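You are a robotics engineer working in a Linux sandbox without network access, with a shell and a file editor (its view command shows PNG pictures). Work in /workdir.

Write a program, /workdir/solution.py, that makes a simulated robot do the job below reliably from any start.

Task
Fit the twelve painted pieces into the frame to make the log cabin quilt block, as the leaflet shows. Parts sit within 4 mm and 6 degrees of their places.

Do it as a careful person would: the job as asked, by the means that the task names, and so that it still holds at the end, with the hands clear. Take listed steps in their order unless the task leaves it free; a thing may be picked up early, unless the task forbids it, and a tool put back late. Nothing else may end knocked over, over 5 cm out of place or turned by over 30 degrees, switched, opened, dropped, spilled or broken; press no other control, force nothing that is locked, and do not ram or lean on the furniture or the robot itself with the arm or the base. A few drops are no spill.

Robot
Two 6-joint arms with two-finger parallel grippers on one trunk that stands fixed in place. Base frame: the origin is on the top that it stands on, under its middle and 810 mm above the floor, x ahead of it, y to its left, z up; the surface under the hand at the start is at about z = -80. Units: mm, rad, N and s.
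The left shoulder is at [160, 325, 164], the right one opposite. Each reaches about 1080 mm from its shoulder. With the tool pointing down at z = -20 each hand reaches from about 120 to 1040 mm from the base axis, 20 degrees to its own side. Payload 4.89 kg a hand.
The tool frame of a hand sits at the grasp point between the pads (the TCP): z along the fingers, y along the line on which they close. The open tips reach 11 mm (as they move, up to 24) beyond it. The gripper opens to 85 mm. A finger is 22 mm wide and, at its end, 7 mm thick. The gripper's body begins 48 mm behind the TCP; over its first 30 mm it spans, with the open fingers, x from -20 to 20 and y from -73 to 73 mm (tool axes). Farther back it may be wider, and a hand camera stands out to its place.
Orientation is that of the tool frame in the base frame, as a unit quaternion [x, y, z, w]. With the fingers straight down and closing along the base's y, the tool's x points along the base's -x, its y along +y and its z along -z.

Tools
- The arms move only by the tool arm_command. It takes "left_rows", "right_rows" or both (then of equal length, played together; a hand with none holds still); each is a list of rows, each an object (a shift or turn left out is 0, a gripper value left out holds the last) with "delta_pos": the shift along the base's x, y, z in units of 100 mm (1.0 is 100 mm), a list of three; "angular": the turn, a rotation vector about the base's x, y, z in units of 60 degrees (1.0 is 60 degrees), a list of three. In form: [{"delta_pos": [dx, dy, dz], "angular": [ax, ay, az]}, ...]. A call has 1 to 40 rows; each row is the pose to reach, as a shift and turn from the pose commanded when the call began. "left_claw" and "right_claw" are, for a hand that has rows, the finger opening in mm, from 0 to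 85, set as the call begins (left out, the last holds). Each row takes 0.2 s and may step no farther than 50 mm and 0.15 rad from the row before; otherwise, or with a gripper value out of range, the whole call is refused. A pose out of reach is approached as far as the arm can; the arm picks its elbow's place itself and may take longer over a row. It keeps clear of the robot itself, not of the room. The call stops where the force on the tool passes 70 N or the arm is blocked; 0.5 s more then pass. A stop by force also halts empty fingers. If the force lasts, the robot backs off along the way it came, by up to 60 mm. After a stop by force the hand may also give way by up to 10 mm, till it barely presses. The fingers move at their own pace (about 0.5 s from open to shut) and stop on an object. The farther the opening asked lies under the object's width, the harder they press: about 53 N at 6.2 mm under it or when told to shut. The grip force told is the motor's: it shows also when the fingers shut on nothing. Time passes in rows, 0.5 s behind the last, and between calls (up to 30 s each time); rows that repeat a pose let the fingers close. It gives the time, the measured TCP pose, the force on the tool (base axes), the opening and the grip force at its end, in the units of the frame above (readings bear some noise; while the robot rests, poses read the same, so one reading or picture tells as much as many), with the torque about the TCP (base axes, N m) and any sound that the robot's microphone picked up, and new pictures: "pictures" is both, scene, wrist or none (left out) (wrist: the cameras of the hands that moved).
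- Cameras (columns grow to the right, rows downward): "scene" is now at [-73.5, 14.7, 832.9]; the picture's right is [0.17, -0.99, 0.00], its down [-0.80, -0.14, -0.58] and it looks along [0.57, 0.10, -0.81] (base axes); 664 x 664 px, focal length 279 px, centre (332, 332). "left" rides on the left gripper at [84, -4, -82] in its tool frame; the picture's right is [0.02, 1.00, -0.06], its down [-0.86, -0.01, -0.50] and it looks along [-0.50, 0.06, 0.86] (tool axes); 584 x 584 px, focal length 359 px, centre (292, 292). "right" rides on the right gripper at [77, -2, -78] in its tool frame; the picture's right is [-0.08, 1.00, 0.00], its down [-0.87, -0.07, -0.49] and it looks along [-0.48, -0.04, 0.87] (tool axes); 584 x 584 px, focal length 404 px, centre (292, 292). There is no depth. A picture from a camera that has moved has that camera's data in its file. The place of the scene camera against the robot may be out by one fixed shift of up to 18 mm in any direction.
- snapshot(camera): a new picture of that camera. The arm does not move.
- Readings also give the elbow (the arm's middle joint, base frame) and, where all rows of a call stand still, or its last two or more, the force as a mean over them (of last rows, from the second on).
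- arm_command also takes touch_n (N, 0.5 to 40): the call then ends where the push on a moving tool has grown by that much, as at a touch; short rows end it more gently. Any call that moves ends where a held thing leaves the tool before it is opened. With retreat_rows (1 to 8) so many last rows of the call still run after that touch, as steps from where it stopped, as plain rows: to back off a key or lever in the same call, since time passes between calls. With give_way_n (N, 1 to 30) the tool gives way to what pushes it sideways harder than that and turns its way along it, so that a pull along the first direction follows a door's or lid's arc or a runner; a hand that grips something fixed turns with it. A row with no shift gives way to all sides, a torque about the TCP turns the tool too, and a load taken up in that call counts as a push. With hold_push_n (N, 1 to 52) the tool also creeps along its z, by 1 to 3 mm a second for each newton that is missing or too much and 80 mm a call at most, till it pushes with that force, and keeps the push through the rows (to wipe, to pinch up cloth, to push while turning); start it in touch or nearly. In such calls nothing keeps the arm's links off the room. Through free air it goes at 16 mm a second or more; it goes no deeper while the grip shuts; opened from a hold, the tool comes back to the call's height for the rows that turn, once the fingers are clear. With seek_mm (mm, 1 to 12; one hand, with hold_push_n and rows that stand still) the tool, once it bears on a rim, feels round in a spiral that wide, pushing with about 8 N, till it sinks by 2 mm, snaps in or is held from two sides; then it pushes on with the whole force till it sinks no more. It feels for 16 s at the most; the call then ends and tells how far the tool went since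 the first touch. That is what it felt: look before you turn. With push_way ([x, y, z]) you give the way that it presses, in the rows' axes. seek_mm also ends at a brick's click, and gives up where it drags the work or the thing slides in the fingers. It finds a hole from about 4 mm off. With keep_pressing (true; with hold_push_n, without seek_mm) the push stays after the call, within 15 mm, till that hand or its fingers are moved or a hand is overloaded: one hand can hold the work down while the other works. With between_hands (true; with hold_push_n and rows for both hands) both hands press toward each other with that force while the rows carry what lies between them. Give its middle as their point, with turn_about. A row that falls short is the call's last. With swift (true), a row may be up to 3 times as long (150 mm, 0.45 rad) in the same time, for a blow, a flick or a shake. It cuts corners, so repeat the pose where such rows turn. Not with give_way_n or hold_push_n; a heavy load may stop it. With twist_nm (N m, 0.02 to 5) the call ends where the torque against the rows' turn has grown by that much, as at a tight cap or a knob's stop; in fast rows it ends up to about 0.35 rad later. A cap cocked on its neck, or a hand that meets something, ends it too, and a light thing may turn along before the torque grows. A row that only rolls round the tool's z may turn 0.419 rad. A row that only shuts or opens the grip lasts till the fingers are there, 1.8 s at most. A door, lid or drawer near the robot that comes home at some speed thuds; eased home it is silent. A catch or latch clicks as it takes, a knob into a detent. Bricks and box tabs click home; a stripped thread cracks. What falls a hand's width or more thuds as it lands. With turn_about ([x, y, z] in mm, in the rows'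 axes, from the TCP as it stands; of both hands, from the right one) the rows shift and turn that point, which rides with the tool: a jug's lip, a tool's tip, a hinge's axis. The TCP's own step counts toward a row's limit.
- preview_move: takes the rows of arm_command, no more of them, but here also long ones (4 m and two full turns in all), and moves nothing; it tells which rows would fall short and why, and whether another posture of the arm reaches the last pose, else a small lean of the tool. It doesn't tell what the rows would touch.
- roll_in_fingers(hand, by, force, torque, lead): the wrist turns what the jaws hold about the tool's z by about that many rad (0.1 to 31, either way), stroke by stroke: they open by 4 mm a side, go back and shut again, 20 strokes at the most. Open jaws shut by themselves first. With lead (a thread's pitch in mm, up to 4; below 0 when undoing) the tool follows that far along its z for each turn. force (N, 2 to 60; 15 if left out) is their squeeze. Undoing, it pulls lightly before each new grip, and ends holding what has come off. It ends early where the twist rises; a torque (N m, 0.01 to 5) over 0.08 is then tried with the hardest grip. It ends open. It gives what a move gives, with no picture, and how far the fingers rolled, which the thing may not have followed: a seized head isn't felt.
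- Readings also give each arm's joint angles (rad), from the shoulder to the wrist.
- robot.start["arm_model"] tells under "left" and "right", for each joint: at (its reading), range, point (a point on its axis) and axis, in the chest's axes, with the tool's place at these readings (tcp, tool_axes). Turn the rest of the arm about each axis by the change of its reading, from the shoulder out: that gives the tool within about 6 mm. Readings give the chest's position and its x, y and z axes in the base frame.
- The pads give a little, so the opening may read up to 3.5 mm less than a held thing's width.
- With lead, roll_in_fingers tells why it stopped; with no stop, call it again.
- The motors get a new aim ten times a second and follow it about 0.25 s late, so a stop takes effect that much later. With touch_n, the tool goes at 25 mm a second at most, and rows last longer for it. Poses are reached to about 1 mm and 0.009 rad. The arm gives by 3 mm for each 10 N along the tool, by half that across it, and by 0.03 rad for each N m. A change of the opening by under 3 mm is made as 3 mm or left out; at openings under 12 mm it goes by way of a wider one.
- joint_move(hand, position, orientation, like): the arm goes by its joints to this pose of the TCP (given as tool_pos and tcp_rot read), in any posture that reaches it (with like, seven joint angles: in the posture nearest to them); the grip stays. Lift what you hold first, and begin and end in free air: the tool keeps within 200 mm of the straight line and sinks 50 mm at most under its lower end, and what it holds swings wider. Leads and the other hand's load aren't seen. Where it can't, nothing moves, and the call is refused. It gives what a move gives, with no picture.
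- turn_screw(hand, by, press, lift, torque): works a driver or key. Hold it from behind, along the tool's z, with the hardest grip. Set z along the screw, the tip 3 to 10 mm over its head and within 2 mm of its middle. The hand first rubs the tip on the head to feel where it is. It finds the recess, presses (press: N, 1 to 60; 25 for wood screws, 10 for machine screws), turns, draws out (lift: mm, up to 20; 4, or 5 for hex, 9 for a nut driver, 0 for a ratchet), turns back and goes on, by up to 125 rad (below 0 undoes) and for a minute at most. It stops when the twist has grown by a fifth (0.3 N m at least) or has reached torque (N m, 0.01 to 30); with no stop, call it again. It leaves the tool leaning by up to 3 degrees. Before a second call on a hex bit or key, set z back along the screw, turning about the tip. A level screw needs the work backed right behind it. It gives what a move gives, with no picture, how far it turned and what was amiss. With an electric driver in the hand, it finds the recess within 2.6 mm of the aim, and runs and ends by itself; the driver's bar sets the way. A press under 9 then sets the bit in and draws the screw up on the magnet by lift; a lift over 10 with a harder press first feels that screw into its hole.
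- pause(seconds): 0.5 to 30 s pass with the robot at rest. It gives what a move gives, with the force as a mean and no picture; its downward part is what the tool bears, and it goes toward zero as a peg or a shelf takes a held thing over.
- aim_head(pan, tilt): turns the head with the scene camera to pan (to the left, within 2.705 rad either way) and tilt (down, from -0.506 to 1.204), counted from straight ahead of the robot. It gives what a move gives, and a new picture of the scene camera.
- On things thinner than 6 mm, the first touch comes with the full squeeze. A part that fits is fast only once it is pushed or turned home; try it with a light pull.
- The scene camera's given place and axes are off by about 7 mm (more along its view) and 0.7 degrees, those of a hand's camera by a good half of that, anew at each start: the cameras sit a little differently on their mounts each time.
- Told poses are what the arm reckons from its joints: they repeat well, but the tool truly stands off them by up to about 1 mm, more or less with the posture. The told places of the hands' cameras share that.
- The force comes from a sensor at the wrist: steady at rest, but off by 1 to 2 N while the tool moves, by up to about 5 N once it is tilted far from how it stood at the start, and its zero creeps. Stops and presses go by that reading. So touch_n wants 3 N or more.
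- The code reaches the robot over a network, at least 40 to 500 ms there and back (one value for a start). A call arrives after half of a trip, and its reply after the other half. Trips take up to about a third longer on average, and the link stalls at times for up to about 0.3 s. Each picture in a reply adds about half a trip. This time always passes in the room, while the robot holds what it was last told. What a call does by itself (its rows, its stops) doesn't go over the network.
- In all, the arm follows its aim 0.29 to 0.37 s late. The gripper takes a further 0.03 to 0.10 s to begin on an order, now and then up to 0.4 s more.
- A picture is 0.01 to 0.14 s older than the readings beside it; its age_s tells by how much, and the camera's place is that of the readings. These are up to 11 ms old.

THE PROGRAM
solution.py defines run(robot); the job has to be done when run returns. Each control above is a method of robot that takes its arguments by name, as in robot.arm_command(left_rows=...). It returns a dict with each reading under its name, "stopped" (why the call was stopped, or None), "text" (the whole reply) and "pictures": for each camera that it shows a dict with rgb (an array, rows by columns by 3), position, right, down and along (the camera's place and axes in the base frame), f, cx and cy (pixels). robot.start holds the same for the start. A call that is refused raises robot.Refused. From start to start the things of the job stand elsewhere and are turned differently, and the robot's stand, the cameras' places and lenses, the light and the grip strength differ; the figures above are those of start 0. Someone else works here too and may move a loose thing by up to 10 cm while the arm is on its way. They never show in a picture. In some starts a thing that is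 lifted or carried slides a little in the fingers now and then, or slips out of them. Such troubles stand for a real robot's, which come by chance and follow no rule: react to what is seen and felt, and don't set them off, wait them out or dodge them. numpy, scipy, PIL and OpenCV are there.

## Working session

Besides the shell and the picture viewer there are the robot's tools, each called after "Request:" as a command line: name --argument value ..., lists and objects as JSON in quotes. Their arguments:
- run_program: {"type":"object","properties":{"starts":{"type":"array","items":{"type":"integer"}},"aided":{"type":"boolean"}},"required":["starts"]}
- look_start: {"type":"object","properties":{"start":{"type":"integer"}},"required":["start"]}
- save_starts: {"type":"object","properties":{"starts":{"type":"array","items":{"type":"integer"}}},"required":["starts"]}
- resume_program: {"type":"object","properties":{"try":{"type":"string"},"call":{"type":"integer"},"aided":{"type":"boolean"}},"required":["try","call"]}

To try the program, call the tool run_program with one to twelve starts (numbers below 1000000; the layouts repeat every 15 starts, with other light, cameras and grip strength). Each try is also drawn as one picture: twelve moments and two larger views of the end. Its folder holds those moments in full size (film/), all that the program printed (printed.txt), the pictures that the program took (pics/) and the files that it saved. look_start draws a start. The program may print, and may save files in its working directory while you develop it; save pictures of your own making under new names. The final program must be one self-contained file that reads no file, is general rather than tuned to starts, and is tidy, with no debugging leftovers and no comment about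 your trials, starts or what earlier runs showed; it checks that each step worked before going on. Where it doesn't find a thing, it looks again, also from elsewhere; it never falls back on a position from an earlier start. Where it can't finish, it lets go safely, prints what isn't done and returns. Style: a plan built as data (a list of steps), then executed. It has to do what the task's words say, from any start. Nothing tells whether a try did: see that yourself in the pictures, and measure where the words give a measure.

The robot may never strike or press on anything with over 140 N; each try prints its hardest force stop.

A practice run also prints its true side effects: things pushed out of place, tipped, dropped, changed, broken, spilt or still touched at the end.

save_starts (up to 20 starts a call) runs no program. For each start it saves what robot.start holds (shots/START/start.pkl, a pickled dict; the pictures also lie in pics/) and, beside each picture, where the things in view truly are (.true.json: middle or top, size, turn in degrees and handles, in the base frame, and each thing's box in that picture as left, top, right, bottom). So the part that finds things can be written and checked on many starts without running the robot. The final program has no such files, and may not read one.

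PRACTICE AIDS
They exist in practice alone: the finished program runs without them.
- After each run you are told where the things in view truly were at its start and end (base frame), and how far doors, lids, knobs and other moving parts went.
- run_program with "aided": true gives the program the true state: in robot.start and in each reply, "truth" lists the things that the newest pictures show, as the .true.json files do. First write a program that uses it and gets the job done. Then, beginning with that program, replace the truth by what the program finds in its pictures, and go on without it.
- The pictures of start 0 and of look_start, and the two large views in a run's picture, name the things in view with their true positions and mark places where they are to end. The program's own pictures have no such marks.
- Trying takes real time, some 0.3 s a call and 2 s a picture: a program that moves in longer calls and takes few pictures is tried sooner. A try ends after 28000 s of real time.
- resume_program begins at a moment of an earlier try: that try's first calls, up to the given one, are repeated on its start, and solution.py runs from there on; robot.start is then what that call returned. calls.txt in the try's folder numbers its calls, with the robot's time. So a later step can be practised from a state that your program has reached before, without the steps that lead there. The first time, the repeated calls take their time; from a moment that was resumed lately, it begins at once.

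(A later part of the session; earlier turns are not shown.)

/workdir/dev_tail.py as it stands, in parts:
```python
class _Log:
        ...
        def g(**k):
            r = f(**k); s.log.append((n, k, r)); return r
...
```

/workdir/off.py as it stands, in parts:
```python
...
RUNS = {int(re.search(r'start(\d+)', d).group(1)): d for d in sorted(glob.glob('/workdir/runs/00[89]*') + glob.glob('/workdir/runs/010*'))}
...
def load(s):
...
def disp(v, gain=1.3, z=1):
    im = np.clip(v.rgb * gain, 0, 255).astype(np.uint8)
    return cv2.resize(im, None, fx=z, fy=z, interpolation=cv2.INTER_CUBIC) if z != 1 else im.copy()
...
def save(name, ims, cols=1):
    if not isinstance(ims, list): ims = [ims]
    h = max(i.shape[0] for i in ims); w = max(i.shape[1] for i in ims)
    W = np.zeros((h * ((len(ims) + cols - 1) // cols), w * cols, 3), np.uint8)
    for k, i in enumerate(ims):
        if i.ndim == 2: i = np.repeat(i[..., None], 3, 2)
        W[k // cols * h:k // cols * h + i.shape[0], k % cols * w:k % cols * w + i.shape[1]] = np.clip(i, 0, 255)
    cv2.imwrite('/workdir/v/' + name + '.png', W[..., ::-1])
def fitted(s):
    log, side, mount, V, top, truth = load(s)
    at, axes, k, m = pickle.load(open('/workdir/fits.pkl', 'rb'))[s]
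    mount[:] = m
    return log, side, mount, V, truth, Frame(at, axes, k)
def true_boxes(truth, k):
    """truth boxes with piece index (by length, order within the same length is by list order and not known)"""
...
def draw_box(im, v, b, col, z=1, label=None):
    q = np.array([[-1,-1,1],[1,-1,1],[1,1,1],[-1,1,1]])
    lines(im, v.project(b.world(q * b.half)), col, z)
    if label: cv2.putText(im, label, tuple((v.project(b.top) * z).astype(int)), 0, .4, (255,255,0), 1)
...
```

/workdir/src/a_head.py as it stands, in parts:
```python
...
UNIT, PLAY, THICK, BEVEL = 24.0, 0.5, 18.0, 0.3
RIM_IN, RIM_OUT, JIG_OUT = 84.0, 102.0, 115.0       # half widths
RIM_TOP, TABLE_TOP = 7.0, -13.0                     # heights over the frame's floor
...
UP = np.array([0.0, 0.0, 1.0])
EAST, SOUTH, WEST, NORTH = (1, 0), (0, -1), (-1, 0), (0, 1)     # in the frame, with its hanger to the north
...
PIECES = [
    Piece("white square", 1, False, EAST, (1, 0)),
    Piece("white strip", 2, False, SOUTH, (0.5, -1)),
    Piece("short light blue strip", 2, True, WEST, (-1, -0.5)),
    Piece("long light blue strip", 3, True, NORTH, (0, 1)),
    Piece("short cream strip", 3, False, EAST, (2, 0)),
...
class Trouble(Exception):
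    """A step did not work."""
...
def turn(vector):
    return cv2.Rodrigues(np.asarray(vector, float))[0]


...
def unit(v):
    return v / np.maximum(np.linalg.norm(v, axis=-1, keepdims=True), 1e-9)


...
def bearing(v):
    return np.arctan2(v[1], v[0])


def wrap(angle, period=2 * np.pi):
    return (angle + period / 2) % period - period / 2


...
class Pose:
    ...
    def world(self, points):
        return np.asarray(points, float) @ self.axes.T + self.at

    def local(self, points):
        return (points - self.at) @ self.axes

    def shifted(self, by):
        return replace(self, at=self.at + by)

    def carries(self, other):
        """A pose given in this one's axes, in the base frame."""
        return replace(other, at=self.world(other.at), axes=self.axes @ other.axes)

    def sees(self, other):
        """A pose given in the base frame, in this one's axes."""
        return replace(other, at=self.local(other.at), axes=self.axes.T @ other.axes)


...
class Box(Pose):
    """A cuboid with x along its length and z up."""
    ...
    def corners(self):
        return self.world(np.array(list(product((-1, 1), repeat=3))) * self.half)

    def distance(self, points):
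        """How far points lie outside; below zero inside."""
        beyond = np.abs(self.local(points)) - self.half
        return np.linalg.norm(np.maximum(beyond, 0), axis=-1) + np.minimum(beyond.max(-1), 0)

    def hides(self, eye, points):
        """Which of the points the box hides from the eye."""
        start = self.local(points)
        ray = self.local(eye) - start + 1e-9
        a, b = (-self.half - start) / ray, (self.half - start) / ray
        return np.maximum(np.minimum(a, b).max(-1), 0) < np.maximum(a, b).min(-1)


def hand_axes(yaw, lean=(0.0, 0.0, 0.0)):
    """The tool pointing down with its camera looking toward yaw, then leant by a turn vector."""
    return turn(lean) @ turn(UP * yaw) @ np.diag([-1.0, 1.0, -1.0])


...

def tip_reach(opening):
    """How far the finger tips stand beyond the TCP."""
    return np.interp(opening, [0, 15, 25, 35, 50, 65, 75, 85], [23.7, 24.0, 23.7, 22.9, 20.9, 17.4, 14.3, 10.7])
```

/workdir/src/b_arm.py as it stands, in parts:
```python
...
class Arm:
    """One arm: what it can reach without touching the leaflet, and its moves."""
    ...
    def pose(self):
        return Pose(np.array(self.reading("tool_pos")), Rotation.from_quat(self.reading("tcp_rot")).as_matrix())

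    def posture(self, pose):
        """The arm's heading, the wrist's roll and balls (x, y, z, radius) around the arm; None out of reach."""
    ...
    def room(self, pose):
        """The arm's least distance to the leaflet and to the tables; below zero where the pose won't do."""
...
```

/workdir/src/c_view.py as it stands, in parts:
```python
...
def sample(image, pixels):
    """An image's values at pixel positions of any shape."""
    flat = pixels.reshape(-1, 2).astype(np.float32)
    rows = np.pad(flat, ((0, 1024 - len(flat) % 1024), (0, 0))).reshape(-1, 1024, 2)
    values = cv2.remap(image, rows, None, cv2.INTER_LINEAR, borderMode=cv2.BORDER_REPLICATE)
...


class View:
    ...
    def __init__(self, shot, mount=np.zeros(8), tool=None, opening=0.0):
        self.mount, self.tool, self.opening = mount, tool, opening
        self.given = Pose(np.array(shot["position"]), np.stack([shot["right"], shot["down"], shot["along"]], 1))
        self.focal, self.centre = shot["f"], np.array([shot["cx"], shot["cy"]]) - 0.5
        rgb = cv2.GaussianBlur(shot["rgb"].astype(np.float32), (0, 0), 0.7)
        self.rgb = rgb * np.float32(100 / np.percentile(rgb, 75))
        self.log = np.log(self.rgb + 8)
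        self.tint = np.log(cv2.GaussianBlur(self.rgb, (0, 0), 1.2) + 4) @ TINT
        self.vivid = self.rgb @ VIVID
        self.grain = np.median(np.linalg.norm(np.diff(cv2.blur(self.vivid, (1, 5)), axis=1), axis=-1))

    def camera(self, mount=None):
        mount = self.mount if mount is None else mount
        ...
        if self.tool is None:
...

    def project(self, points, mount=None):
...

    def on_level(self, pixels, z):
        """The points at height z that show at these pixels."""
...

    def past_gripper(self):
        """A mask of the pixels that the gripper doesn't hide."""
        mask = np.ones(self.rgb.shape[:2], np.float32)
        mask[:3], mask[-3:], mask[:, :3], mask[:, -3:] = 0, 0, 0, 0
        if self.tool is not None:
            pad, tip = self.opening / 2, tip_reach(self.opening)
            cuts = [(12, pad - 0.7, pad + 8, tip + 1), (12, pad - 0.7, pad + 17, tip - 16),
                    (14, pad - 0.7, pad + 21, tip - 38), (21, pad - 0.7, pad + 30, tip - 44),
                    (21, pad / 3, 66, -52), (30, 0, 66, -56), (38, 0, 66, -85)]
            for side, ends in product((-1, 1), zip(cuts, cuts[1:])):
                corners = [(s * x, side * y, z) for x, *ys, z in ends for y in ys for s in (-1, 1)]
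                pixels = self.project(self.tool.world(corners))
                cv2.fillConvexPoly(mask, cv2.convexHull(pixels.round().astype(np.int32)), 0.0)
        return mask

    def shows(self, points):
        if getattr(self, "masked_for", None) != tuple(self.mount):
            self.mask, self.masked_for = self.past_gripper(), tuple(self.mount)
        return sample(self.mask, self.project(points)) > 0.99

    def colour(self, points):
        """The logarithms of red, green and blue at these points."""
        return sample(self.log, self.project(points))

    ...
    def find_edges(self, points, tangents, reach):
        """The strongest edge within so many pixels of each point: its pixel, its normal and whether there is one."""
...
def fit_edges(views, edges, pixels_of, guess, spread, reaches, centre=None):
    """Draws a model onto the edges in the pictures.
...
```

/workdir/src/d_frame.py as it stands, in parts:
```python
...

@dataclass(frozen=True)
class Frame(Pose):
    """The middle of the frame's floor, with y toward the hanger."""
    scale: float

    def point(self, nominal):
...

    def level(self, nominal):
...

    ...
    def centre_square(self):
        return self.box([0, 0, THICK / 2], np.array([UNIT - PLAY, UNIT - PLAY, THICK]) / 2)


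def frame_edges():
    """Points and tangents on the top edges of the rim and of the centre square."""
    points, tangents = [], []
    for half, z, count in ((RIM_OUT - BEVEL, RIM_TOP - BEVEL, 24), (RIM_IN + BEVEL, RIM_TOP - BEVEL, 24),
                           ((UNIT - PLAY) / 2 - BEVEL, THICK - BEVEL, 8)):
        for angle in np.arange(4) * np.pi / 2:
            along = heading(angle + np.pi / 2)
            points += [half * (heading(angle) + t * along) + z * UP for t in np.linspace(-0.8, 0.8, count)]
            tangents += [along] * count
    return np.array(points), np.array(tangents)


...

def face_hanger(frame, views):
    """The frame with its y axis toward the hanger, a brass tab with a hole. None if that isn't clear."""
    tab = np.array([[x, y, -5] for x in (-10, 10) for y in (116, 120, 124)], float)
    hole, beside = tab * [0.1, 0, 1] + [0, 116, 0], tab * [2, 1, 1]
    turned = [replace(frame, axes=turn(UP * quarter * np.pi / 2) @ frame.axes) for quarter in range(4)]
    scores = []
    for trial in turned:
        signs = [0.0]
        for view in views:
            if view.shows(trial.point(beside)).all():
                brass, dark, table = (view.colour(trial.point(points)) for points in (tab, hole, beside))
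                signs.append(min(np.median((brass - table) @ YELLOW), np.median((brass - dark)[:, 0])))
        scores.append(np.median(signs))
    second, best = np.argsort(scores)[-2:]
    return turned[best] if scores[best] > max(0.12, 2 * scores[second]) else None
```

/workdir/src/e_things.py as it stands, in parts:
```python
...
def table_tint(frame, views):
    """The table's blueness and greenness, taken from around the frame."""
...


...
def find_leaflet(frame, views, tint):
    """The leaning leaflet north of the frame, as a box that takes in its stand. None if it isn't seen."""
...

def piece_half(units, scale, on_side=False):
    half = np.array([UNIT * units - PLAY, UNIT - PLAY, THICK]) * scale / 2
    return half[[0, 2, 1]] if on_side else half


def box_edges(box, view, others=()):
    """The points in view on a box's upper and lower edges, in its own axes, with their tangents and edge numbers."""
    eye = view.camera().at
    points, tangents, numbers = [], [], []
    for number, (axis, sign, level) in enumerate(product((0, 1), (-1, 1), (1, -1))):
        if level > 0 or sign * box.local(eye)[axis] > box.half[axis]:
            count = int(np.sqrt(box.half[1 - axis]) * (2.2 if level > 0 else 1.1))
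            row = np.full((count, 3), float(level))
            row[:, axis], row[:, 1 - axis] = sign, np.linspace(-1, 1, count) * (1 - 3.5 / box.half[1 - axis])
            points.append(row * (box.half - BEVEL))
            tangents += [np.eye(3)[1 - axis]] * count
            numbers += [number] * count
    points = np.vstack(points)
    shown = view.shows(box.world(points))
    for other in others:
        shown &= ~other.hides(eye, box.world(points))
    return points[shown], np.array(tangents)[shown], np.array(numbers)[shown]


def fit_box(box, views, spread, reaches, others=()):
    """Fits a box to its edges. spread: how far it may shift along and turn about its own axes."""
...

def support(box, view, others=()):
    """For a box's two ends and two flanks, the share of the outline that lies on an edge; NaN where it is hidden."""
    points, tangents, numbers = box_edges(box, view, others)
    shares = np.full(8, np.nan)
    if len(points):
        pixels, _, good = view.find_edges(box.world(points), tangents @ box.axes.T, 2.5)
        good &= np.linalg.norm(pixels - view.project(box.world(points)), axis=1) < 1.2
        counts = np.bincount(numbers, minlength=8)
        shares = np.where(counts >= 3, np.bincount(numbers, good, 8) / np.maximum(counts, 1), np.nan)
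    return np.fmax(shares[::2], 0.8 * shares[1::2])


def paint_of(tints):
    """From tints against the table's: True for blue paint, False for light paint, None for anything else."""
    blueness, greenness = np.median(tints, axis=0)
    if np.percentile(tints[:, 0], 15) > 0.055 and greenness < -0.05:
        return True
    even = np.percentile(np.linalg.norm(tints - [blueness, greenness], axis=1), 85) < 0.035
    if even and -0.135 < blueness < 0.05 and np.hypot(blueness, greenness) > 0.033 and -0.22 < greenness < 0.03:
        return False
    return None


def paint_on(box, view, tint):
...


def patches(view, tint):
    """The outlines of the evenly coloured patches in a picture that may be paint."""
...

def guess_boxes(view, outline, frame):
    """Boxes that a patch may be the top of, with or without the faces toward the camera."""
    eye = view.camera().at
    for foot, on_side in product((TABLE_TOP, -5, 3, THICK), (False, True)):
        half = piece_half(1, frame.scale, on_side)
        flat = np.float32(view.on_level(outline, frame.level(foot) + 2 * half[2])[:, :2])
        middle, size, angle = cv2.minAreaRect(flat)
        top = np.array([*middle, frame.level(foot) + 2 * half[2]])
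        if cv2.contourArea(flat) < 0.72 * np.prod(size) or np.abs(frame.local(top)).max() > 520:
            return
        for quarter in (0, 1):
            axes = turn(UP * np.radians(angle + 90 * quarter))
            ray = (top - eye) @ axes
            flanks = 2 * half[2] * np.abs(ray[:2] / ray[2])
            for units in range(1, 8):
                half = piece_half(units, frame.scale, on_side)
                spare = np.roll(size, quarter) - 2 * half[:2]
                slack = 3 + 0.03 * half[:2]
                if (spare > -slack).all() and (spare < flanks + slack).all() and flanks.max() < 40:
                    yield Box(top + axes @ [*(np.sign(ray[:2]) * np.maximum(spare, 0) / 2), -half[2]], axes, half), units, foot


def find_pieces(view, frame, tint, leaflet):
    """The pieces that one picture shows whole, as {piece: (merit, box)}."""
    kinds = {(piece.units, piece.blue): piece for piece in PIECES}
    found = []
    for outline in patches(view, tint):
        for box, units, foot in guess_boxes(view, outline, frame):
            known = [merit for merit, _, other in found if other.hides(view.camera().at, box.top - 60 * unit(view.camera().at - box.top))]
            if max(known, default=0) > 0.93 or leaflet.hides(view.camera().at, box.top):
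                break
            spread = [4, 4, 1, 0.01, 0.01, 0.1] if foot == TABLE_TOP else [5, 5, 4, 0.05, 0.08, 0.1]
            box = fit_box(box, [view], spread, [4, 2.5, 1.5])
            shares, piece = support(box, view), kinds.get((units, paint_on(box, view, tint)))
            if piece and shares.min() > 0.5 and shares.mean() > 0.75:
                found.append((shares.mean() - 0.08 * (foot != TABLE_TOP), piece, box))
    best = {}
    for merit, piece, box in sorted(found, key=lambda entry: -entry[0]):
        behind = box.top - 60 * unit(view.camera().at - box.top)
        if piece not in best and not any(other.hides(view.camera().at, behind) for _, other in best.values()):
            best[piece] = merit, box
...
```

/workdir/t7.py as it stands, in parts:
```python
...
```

```bash
cd /workdir && cat > ed.py <<'EOF'
def sub(f,a,b):
    f='/workdir/'+f; s=open(f).read(); assert s.count(a)==1,(f,a,s.count(a)); open(f,'w').write(s.replace(a,b))
def cut(f,a,b,new):
    """replace from a up to (not including) b; b None = to the end"""
    f='/workdir/'+f; s=open(f).read(); assert s.count(a)==1,(f,a,s.count(a)); i=s.index(a); j=len(s) if b is None else s.index(b,i+1); open(f,'w').write(s[:i]+new+s[j:])
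EOF
python3 - <<'EOF'
from ed import *
sub('src/a_head.py',"= 84.0, 102.0, 115.0","= 84.6, 102.0, 115.0")
sub('src/d_frame.py',"""((RIM_OUT - BEVEL, RIM_TOP - BEVEL, 24), (RIM_IN + BEVEL, RIM_TOP - BEVEL, 24),
                           ((UNIT - PLAY) / 2 - BEVEL, THICK - BEVEL, 8)):""","""((RIM_OUT, RIM_TOP, 24), (RIM_IN, RIM_TOP, 24),
                           ((UNIT - PLAY) / 2 - BEVEL, THICK - BEVEL, 8)):""")
cut('src/e_things.py',"def support(","def paint_of(",'''def support(box, view, others=()):
    """For a box's two ends and two flanks, the share of the outline that lies on an edge; NaN where it is hidden."""
    points, tangents, numbers = box_edges(box, view, others)
    if not len(points):
        return np.full(4, np.nan)
    pixels, normals, good = view.find_edges(box.world(points), tangents @ box.axes.T, 2.5)
    misses = [np.abs(((pixels - view.project(box.world(points * [1, 1, z]))) * normals).sum(1)) for z in (1, -1)]
    hits = good * np.clip(1.5 - np.minimum(misses[0], misses[1] + 0.6) / 1.2, 0, 1)
    weights = np.where(numbers % 2, 0.6, 1.0)
    counts = np.bincount(numbers // 2, weights, 4)
    return np.where(counts >= 3, np.bincount(numbers // 2, weights * hits, 4) / np.maximum(counts, 1), np.nan)


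''')
cut('src/e_things.py',"def guess_boxes(",None,'''def guess_boxes(view, outline, frame):
    """Boxes that a patch may be the top of, with or without the faces toward the camera."""
    eye = view.camera().at
    for foot, on_side in product((TABLE_TOP, -6, 1, 8, THICK), (False, True)):
        height = 2 * piece_half(1, frame.scale, on_side)[2]
        flat = np.float32(view.on_level(outline, frame.level(foot) + height)[:, :2])
        middle, size, angle = cv2.minAreaRect(flat)
        top = np.array([*middle, frame.level(foot) + height])
        if cv2.contourArea(flat) < 0.72 * np.prod(size) or not view.looks_down_on(top):
            return
        for quarter, units in product((0, 1), range(1, 8)):
            axes, half = turn(UP * np.radians(angle + 90 * quarter)), piece_half(units, frame.scale, on_side)
            ray = (top - eye) @ axes
            spare, slack = np.roll(size, quarter) - 2 * half[:2], 3 + 0.03 * half[:2]
            if (spare > -slack).all() and (spare < height * np.abs(ray[:2] / ray[2]) + slack).all():
                yield units, Box(top + axes @ [*(np.sign(ray[:2]) * np.maximum(spare, 0) / 2), -half[2]], axes, half)


def match(piece, box, view, tint, others=()):
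    """How well a picture shows this piece in this place, from 0 to 1; NaN if the place isn't wholly in view."""
    shares = support(box, view, others)
    return (0.7 * shares.mean() + 0.3 * shares.min()) * (paint_on(box, view, tint) == piece.blue)


def candidates(view, frame, tint, leaflet):
    """The pieces that one picture seems to show, as (match, piece, box)."""
    kinds = {(piece.units, piece.blue): piece for piece in PIECES}
    found, settled = [], []
    for outline in patches(view, tint):
        behind = view.on_level(outline.mean(0), frame.level(TABLE_TOP))
        if np.abs(frame.local(behind)).max() > 520:
            continue
        for units, box in guess_boxes(view, outline, frame):
            if any(other.hides(view.camera().at, behind) for other in settled + [leaflet]):
                break
            on_table = box.at[2] - box.half[2] < frame.level(TABLE_TOP + 1)
            box = fit_box(box, [view], [4, 4, 2, 0.01, 0.01, 0.1] if on_table else LOOSE, [4, 2.5, 1.5])
            piece = kinds.get((units, paint_on(box, view, tint)))
            merit = match(piece, box, view, tint) if piece else 0.0
            if merit > 0.65:
                found.append((merit, piece, box))
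            if merit > 0.95 and on_table:
                settled.append(box)
    return found


LOOSE = [5, 5, 4, 0.08, 0.08, 0.1]


def find_pieces(views, frame, tint, leaflet):
    """The pieces in these pictures, as {piece: (box, count of pictures that agree)}."""
    seen, weighed = [], []
    for _, piece, box in sorted((c for view in views for c in candidates(view, frame, tint, leaflet)),
                                key=lambda entry: -entry[0]):
        if any(p == piece and b.half[2] == box.half[2] and np.abs(b.distance(box.corners())).max() < 2 for p, b in seen):
            continue
        seen.append((piece, box))
        facing = [view for view in views if view.looks_down_on(box.top) and view.shows(box.corners()).any()]
        showing = [view for view in facing if paint_on(box, view, tint) == piece.blue]
        box = fit_box(box, showing, LOOSE, [6, 4, 2.5, 1.5], [leaflet])
        seen.append((piece, box))
        matches = np.array([match(piece, box, view, tint, [leaflet]) for view in facing])
        aloft = abs(box.corners()[:, 2].min() - frame.level(TABLE_TOP)) > 5
        weighed.append((np.nansum(np.maximum(matches - 0.7, -0.25)) - 0.1 * aloft, piece, box, (matches > 0.7).sum()))
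    found = {}
    for merit, piece, box, agreeing in sorted(weighed, key=lambda entry: -entry[0]):
        core = replace(box, half=box.half - 6)
        spine = core.world(np.linspace(-1, 1, 15)[:, None] * core.half * [1, 0, 0])
        if merit > 0.05 and piece not in found and all(other.distance(spine).min() > 4 for other, _ in found.values()):
            found[piece] = box, agreeing
    return found
''')
sub('src/c_view.py',"    def colour(self, points):",'''    def looks_down_on(self, point):
        return unit(self.camera().at - point)[2] > 0.57

    def colour(self, points):''')
EOF
python3 t7.py
cat > t13.py <<'EOF'
from off import *
import time
ims=[]
for s in list(map(int,sys.argv[1:])) or list(RUNS):
    log, side, mount, V, truth, frame = fitted(s)
    tint=table_tint(frame,V[:7]); leaf=find_leaflet(frame,V[:7],tint)
    tb=true_boxes(truth,frame.scale)
    for name,vs in (('survey',V[:7]),('rest',V[7:]),('34',V[3:5]),('56',V[5:7])):
        t0=time.time();bad=[];seen=np.zeros(12,int);errs=[]
        F=find_pieces(vs,frame,tint,leaf)
        for p,(b,c) in F.items():
            j=np.argmin([np.linalg.norm(b.at-q[1].at) for q in tb]);n,q,t=tb[j]
            e=np.linalg.norm(b.at-q.at)
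            if n!=p.units or e>7 or not np.allclose(b.half,q.half):
                bad.append((p.units,p.blue,int(c),round(e)))
                v=min([v for v in vs if v.shows(b.top)] or vs,key=lambda v:np.linalg.norm(v.camera().at-b.at))
                im=disp(v);draw_box(im,v,b,(255,0,0));im=cv2.getRectSubPix(im,(190,190),tuple(v.project(b.at)));cv2.putText(im,f'{s}/{name} {c} e{e:.0f}',(2,12),0,.4,(255,255,0));ims.append(im)
            else: seen[j]=c;errs.append((e,abs(np.degrees(b.tilt)-t%90)))
        if name=='survey' or bad: print(s,name,seen,'err',np.round(np.max(errs,0),1),bad,round((time.time()-t0),1))
save('a',ims[:70],10)
EOF
python3 t13.py
```

```text
0 survey [6 5 4 1 0 1 3 4 3 5 1 5] err [5.5 2.5] [] 7.6
0 rest [2 2 2 0 0 0 1 1 0 0 0 0] err [2.3 1. ] [(7, True, 1, 9)] 2.5
0 34 [1 2 0 1 0 0 2 0 0 2 0 0] err [2.3 1.3] [(5, False, 1, 13)] 1.2
6 survey [5 6 6 4 2 5 2 2 3 2 3 2] err [1.3 0.9] [] 8.0
16 survey [2 3 3 2 4 5 4 3 3 3 4 1] err [3.2 1.3] [] 6.7
17 survey [4 1 1 2 4 1 2 5 2 1 3 3] err [1.5 1.3] [] 6.6
18 survey [5 3 5 5 6 3 3 3 6 2 3 3] err [1.3 1.4] [] 9.0
19 survey [5 1 5 4 3 4 1 1 5 2 0 3] err [1.9 1.5] [] 6.6
20 survey [3 4 4 1 6 4 2 2 3 1 3 5] err [1.7 1.3] [] 8.7
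22 survey [6 2 7 3 5 3 4 5 4 5 3 4] err [1.8 1.5] [] 8.8
22 34 [2 2 2 2 0 0 2 0 0 2 2 0] err [1.5 1.4] [(5, True, 1, 36)] 1.8
23 survey [5 4 5 2 4 3 5 6 4 3 3 4] err [1.1 1. ] [] 7.7
24 survey [6 5 5 5 6 3 3 2 3 1 2 3] err [2.7 4.9] [] 9.2
25 survey [4 4 5 4 5 4 2 1 4 1 4 3] err [1.6 0.8] [] 7.7
26 survey [4 3 6 5 3 3 1 4 4 2 0 3] err [1.1 1.7] [] 9.8
27 survey [5 3 7 5 6 4 3 5 5 3 1 2] err [1.7 1.5] [] 7.8
27 rest [3 2 0 0 1 0 0 2 1 1 1 1] err [1.8 0.9] [(4, False, 1, 9)] 3.9
28 survey [5 4 6 1 2 3 3 4 3 1 2 4] err [1.6 0.8] [] 8.6
29 survey [4 3 5 2 4 5 5 3 3 1 5 6] err [1.1 2.5] [] 9.0
```

View /workdir/v/a.png

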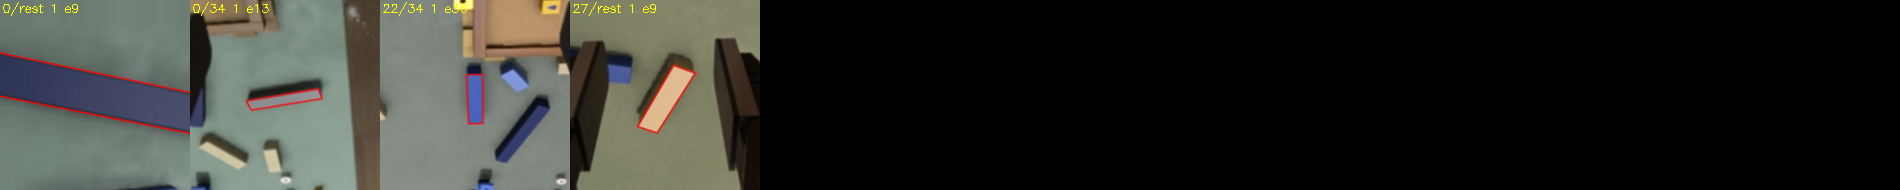

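```bash
cd /workdir && python3 - <<'EOF'
from ed import *
cut('src/a_head.py',"def tip_reach(opening):",None,'''def tip_reach(opening):
    """How far the finger tips stand beyond the TCP."""
    return np.interp(opening, [0, 15, 25, 35, 50, 65, 75, 85], [23.7, 24.0, 23.7, 22.9, 20.9, 17.4, 14.3, 10.7])


def gripper_outline(opening):
    """Corners of cross sections through the gripper, in the tool's axes, by finger and from the tip back."""
    pad, tip = opening / 2, tip_reach(opening)
    cuts = [(11, pad, pad + 7, tip), (11, pad, pad + 12, tip - 8), (11, pad, pad + 16, tip - 16),
            (13, pad, pad + 20, tip - 38), (20, pad, pad + 29, tip - 44), (20, pad / 3, 65, -52),
            (29, 0, 65, -56), (37, 0, 65, -85)]
    return np.array([[[(s * x, side * y, z) for y in ys for s in (-1, 0, 1)] for x, *ys, z in cuts] for side in (-1, 1)])
''')
sub('src/a_head.py','''

@dataclass(frozen=True)
class Box(Pose):''','''
    def holder(self, load):
        """Where the tool stands when a load, given in the tool's axes, is in this pose."""
        axes = self.axes @ load.axes.T
        return Pose(self.at - axes @ load.at, axes)

    def turned(self, vector):
        """Turned about its own axes."""
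        return replace(self, axes=self.axes @ turn(vector))


@dataclass(frozen=True)
class Box(Pose):''')
sub('src/a_head.py','''    def distance(self, points):''','''    def footprint(self, margin=0.0):
        """Points that cover its underside and a margin around it."""
        x, y = self.half[:2] + margin
        return self.world(list(product(np.linspace(-x, x, 15), np.linspace(-y, y, 5), [-self.half[2]])))

    def distance(self, points):''')
cut('src/c_view.py',"            pad, tip = self.opening / 2","        return mask",'''            for cuts in gripper_outline(self.opening):
                for corners in np.concatenate([cuts[:-1], cuts[1:]], axis=1):
                    pixels = self.project(self.tool.world(corners))
                    cv2.fillConvexPoly(mask, cv2.convexHull(pixels.round().astype(np.int32)), 0.0)
''')
sub('src/c_view.py',"        return mask\n","        return cv2.erode(mask, np.ones((7, 7)), borderValue=0)\n")
sub('src/c_view.py',"        mask[:3], mask[-3:], mask[:, :3], mask[:, -3:] = 0, 0, 0, 0\n","")
sub('src/d_frame.py','''        return self.box([0, 0, THICK / 2], np.array([UNIT - PLAY, UNIT - PLAY, THICK]) / 2)
''','''        return self.box([0, 0, THICK / 2], piece_half(1))

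    def slot(self, piece):
        """The piece in its place, with y pointing away from the centre."""
        box = self.box([*np.multiply(piece.slot, UNIT), THICK / 2], piece_half(piece.units))
        return box.turned(UP * (bearing(piece.side) - np.pi / 2))

    def solids(self):
        """The centre square, the floor, the rim, the jig and the hanger."""
        def slab(x, y, half_x, half_y, top):
            return self.box([x, y, (top + TABLE_TOP) / 2], [half_x, half_y, (top - TABLE_TOP) / 2])

        middle, half = (RIM_OUT + RIM_IN) / 2, (RIM_OUT - RIM_IN) / 2
        rim = [slab(x * middle, y * middle, half if x else RIM_OUT, half if y else RIM_OUT, RIM_TOP)
               for x, y in (EAST, SOUTH, WEST, NORTH)]
        return [self.centre_square, *rim, slab(0, 0, JIG_OUT, JIG_OUT, 0), slab(0, JIG_OUT, 14, 13, -4)]
''')
sub('src/d_frame.py','''@dataclass(frozen=True)
class Frame(Pose):''','''def piece_half(units, scale=1.0, on_side=False):
    half = np.array([UNIT * units - PLAY, UNIT - PLAY, THICK]) * scale / 2
    return half[[0, 2, 1]] if on_side else half


@dataclass(frozen=True)
class Frame(Pose):''')
cut('src/e_things.py',"def piece_half(","def box_edges(","")
cut('src/d_frame.py',"def face_hanger(","def face_hanger(" if False else '    """The frame with its y','''def follow_frame(frame, views, others):
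    """The frame as it shows from close by, past the boxes that hide parts of it."""
    points, tangents = frame_edges()

    def moved(x):
        return frame.shifted(x[:3]).turned(x[3] * UP)

    def edges(x, view):
        trial = moved(x)
        shown = view.shows(trial.point(points), others)
        return points[shown], trial.point(points[shown]), tangents[shown] @ trial.axes.T

    x, share = fit_edges(views, edges, lambda x, view, keys: view.project(moved(x).point(keys)),
                         np.zeros(4), [1.5, 1.5, 0.03, 0.01], [6, 4, 3, 2])
    if share < 0.5:
        raise Trouble("the frame isn't where it was")
    return moved(x)


def face_hanger(frame, views):
''')
sub('src/d_frame.py',"replace(frame, axes=turn(UP * quarter * np.pi / 2) @ frame.axes)","frame.turned(UP * quarter * np.pi / 2)")
cut('src/c_view.py',"    def shows(self, points):","    def looks_down_on",'''    def shows(self, points, others=()):
        """Which of the points are in the picture, and hidden by neither the gripper nor these boxes."""
        if self.masked_for != tuple(self.mount):
            self.mask, self.masked_for = self.past_gripper(), tuple(self.mount)
        shown, eye = sample(self.mask, self.project(points)) > 0.99, self.camera().at
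        for other in others:
            shown &= ~replace(other, half=other.half - 0.8).hides(eye, points)
        return shown

''')
sub('src/c_view.py',"        self.given = Pose","        self.mask = self.masked_for = None\n        self.given = Pose")
sub('src/e_things.py','''    shown = view.shows(box.world(points))
    for other in others:
        shown &= ~other.hides(eye, box.world(points))
''','''    shown = view.shows(box.world(points), others)
''')
cut('src/e_things.py',"def find_pieces(",None,'''def overlap(box, other):
    spine = box.world(np.linspace(-1, 1, 15)[:, None] * [box.half[0] - 6, 0, 0])
    return other.distance(spine).min() < 3


def find_pieces(views, frame, tint, leaflet, expected, seated):
    """The loose pieces in these pictures, as {piece: (box, count of pictures that agree)}.

    expected: where pieces were last known to be. seated: those that are in their slots already.
    """
    others = [leaflet, *seated.values(), *frame.solids()[:5]]
    guesses = sorted((c for view in views for c in candidates(view, frame, tint, [leaflet, *seated.values()])),
                     key=lambda entry: -entry[0])
    tried, weighed = [], []
    for piece, box in [*expected.items(), *(guess[1:] for guess in guesses)]:
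        alike = [b for p, b in tried if p == piece and b.half[2] == box.half[2]]
        if piece in seated or any(np.abs(b.distance(box.corners())).max() < 2 for b in alike):
            continue
        facing = [view for view in views if view.looks_down_on(box.top) and view.shows(box.corners()).any()]
        showing = [view for view in facing if paint_on(box, view, tint) == piece.blue]
        fitted = fit_box(box, showing, LOOSE, [6, 4, 2.5, 1.5], others)
        tried += [(piece, box), (piece, fitted)]
        matches = np.array([match(piece, fitted, view, tint, others) for view in facing])
        aloft = abs(fitted.corners()[:, 2].min() - frame.level(TABLE_TOP)) > 5
        weighed.append((np.nansum(np.maximum(matches - 0.6, -0.25)) - 0.1 * aloft, piece, fitted, (matches > 0.65).sum()))
    found = {}
    for merit, piece, box, agreeing in sorted(weighed, key=lambda entry: -entry[0]):
        taken = [*others[1:], *(other for other, _ in found.values())]
        if merit > 0.1 and piece not in found and not any(overlap(box, other) for other in taken):
            found[piece] = box, agreeing
    return found
''')
sub('src/e_things.py',"def candidates(view, frame, tint, leaflet):\n    \"\"\"The pieces that one picture seems to show, as","def candidates(view, frame, tint, known):\n    \"\"\"The pieces that one picture seems to show besides the known boxes, as")
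sub('src/e_things.py',"found, settled = [], []","found, known = [], list(known)")
sub('src/e_things.py',"""            if any(other.hides(view.camera().at, behind) for other in settled + [leaflet]):
                break
""","""            if any(other.hides(view.camera().at, box.at) for other in known):
                continue
""")
sub('src/e_things.py',"""                settled.append(box)
""","""                known.append(replace(box, half=box.half + 30 * UP))
""")
EOF
cat > src/f_grip.py <<'EOF'
# ---------------------------------------------------------------- grips

GRIP_DEPTH = 4.3        # the fingers hold only so much of a piece, which lets it sink below the rim beside its neighbours


@dataclass(frozen=True)
class Grip:
    hand: Pose
    width: float        # of the piece between the pads
    opening: float
    square: bool        # straight from above and across a piece that lies flat, so that it can go into the frame


def clearance(points, obstacles):
    return min(box.distance(points).min() for box in obstacles)


def grips(box, arm, obstacles):
    """The grips on a box that the arm can reach with the fingers clear, the best first."""
    scale, flat = min(box.half[1:]) * 2 / THICK, box.half[2] < box.half[1]
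    obstacles = [other for other in obstacles if other.distance(box.at) < 250]
    options = []
    for quarter in range(4):
        length, width = 2 * np.roll(box.half[:2], quarter)
        base = box.turned(UP * quarter * np.pi / 2)
        twist = abs(wrap(bearing(base.axes[:, 0]) - bearing(box.at - arm.base)))
        alongs = [along for along in np.arange(-80, 81, 8.0) if abs(along) < length / 2 - 7 and width < 78]
        for along, pitch, roll, margin in product(alongs, np.radians(np.arange(-60, 61, 10)),
                                                  np.radians([0, -8, 8, -14, 14, -20, 20]), (5.0, 2.5)):
            square = flat and not pitch and not roll and width < 1.1 * UNIT * scale and abs(along) < 0.2 * length + 3
            cost = (abs(along) + 2 * max(length / 2 + along - 80, 0)) / 40 + 0.05 * twist + 2 / margin
            options.append((cost + 2 * abs(pitch) + 8 * abs(roll) + 3 * (not square),
                            base, width, along, pitch, roll, margin, square))
    for _, base, width, along, pitch, roll, margin, square in sorted(options, key=lambda option: option[0]):
        axes = turn([roll, 0, 0]) @ turn([0, pitch, 0]) @ hand_axes(0)
        opening = min(width + 2 * margin + 8 * abs(roll), 85)
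        tips = gripper_outline(opening)[:, :2] - [0, 0, tip_reach(width)]
        deepest = 2 * box.half[2] - 2 + (tips @ axes.T)[..., 2].min()
        depth = GRIP_DEPTH * scale if square else min(deepest, 10 if flat else 6)
        tip = np.array([along, -np.tan(roll) * 3, box.half[2] - depth])
        hand = base.carries(Pose(tip - axes[:, 2] * tip_reach(width), axes))
        if arm.posture(hand) and clearance(hand.world(gripper_outline(opening)), obstacles) > margin / 2 - 0.5:
            if all(arm.room(hand.shifted(way)) > 8 for way in (0, -40 * hand.axes[:, 2], 60 * UP)):
                yield Grip(hand, width, opening, square)
EOF
cat > t16.py <<'EOF'
from off import *
import time
class R: pass
for s in list(map(int,sys.argv[1:])) or list(RUNS):
    log, side, mount, V, truth, frame = fitted(s)
    tint=table_tint(frame,V[:7]); leaf=find_leaflet(frame,V[:7],tint)
    r=R();r.start=log[0][2];arm=Arm(r,side);arm.leaflet=leaf
    F=find_pieces(V,frame,tint,leaf,{},{})
    B={p:b for p,(b,c) in F.items()}
    for n,q,t in true_boxes(truth,frame.scale):
        if min(np.linalg.norm(b.at-q.at) for b in B.values())>15: B[[p for p in PIECES if p not in B and p.units==n][0]]=q;print('missing',n)
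    out=[];t0=time.time()
    for i,p in enumerate(PIECES):
        b=B[p];g=next(grips(b,arm,frame.solids()+[B[q] for q in PIECES[i+1:]]+[frame.box([0,0,-63],[2000,2000,50])]),None)
        rr=round(np.linalg.norm((b.at-arm.base)[:2]))
        if g is None: out.append(f'{i}:NONE r{rr}');continue
        l=b.sees(g.hand);tip=l.world([0,0,23.7]);z=l.axes[:,2]
        if not g.square or abs(tip[0])>1 or g.opening-g.width<9: out.append(f'{i}(n{p.units} r{rr}):{"sq" if g.square else "X"} w{g.width:.0f}+{g.opening-g.width:.0f} al{tip[0]:.0f} x{np.degrees(np.arcsin(z[0])):.0f} y{np.degrees(np.arcsin(z[1])):.0f}')
    print(s,' | '.join(out),round(time.time()-t0,1))
EOF
python3 t16.py
```

```text
missing 3
0 4(n3 r988):X w22+10 al-0 x20 y0 | 5(n4 r996):X w22+11 al-0 x30 y-7 0.1
6 8(n5 r942):X w22+10 al-0 x10 y-0 | 11(n7 r1033):X w22+8 al64 x-20 y-19 0.6
16 2(n2 r1020):X w23+5 al-8 x30 y0 | 7(n5 r955):X w23+10 al-0 x10 y-0 | 11(n7 r942):X w23+10 al-0 x20 y0 0.1
17 5(n4 r975):X w25+12 al0 x-0 y-14 | 8(n5 r1045):X w25+10 al16 x-30 y0 | 11(n7 r949):X w25+10 al8 x-10 y0 0.2
18 4(n3 r919):sq w22+10 al8 x-0 y0 | 5(n4 r906):X w22+10 al0 x-20 y0 | 7(n5 r961):X w22+10 al0 x-10 y0 | 11(n7 r996):X w22+10 al24 x-20 y0 0.1
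19 4(n3 r1019):X w23+10 al0 x-30 y0 | 5(n4 r920):sq w23+10 al8 x0 y-0 | 7(n5 r924):sq w23+10 al8 x0 y0 | 11(n7 r957):X w23+10 al-0 x10 y0 0.1
20 8(n5 r982):X w25+10 al-0 x20 y-0 | 11(n7 r912):X w19+10 al-8 x0 y0 0.1
22 4(n3 r883):sq w24+5 al0 x0 y-0 | 5(n4 r933):X w24+12 al-0 x-0 y-14 | 7(n5 r925):sq w24+10 al16 x0 y-0 | 8(n5 r984):X w24+10 al-0 x20 y-0 | 11(n7 r1032):X w24+10 al16 x-30 y0 0.3
23 4(n3 r887):X w23+10 al0 x-20 y0 | 5(n4 r1015):X w23+10 al-0 x30 y0 | 7(n5 r918):sq w23+10 al8 x0 y-0 | 8(n5 r931):X w23+11 al-0 x0 y-8 | 11(n7 r992):X w23+10 al0 x-20 y0 0.1
24 7(n5 r936):sq w24+10 al-24 x-0 y0 | 8(n5 r969):X w24+11 al0 x-20 y-8 | 11(n7 r978):X w24+10 al-16 x10 y0 0.2
25 5(n4 r941):X w22+10 al-0 x10 y0 | 7(n5 r926):sq w22+10 al16 x0 y0 | 8(n5 r968):X w22+10 al-8 x10 y0 0.1
26 4(n3 r1062):X w24+7 al-16 x30 y-12 | 5(n4 r1039):X w24+10 al-16 x30 y-0 | 8(n5 r922):sq w24+10 al8 x0 y-0 | 11(n7 r980):X w24+10 al8 x-20 y0 0.4
27 5(n4 r992):X w24+7 al0 x-10 y-14 | 11(n7 r1026):X w24+10 al8 x-30 y0 0.2
28 4(n3 r835):X w23+10 al-0 x10 y-0 0.1
29 4(n3 r942):X w24+10 al-0 x10 y0 | 7(n5 r958):X w24+10 al-0 x20 y0 | 11(n7 r830):sq w24+10 al-8 x-0 y-0 0.1
```

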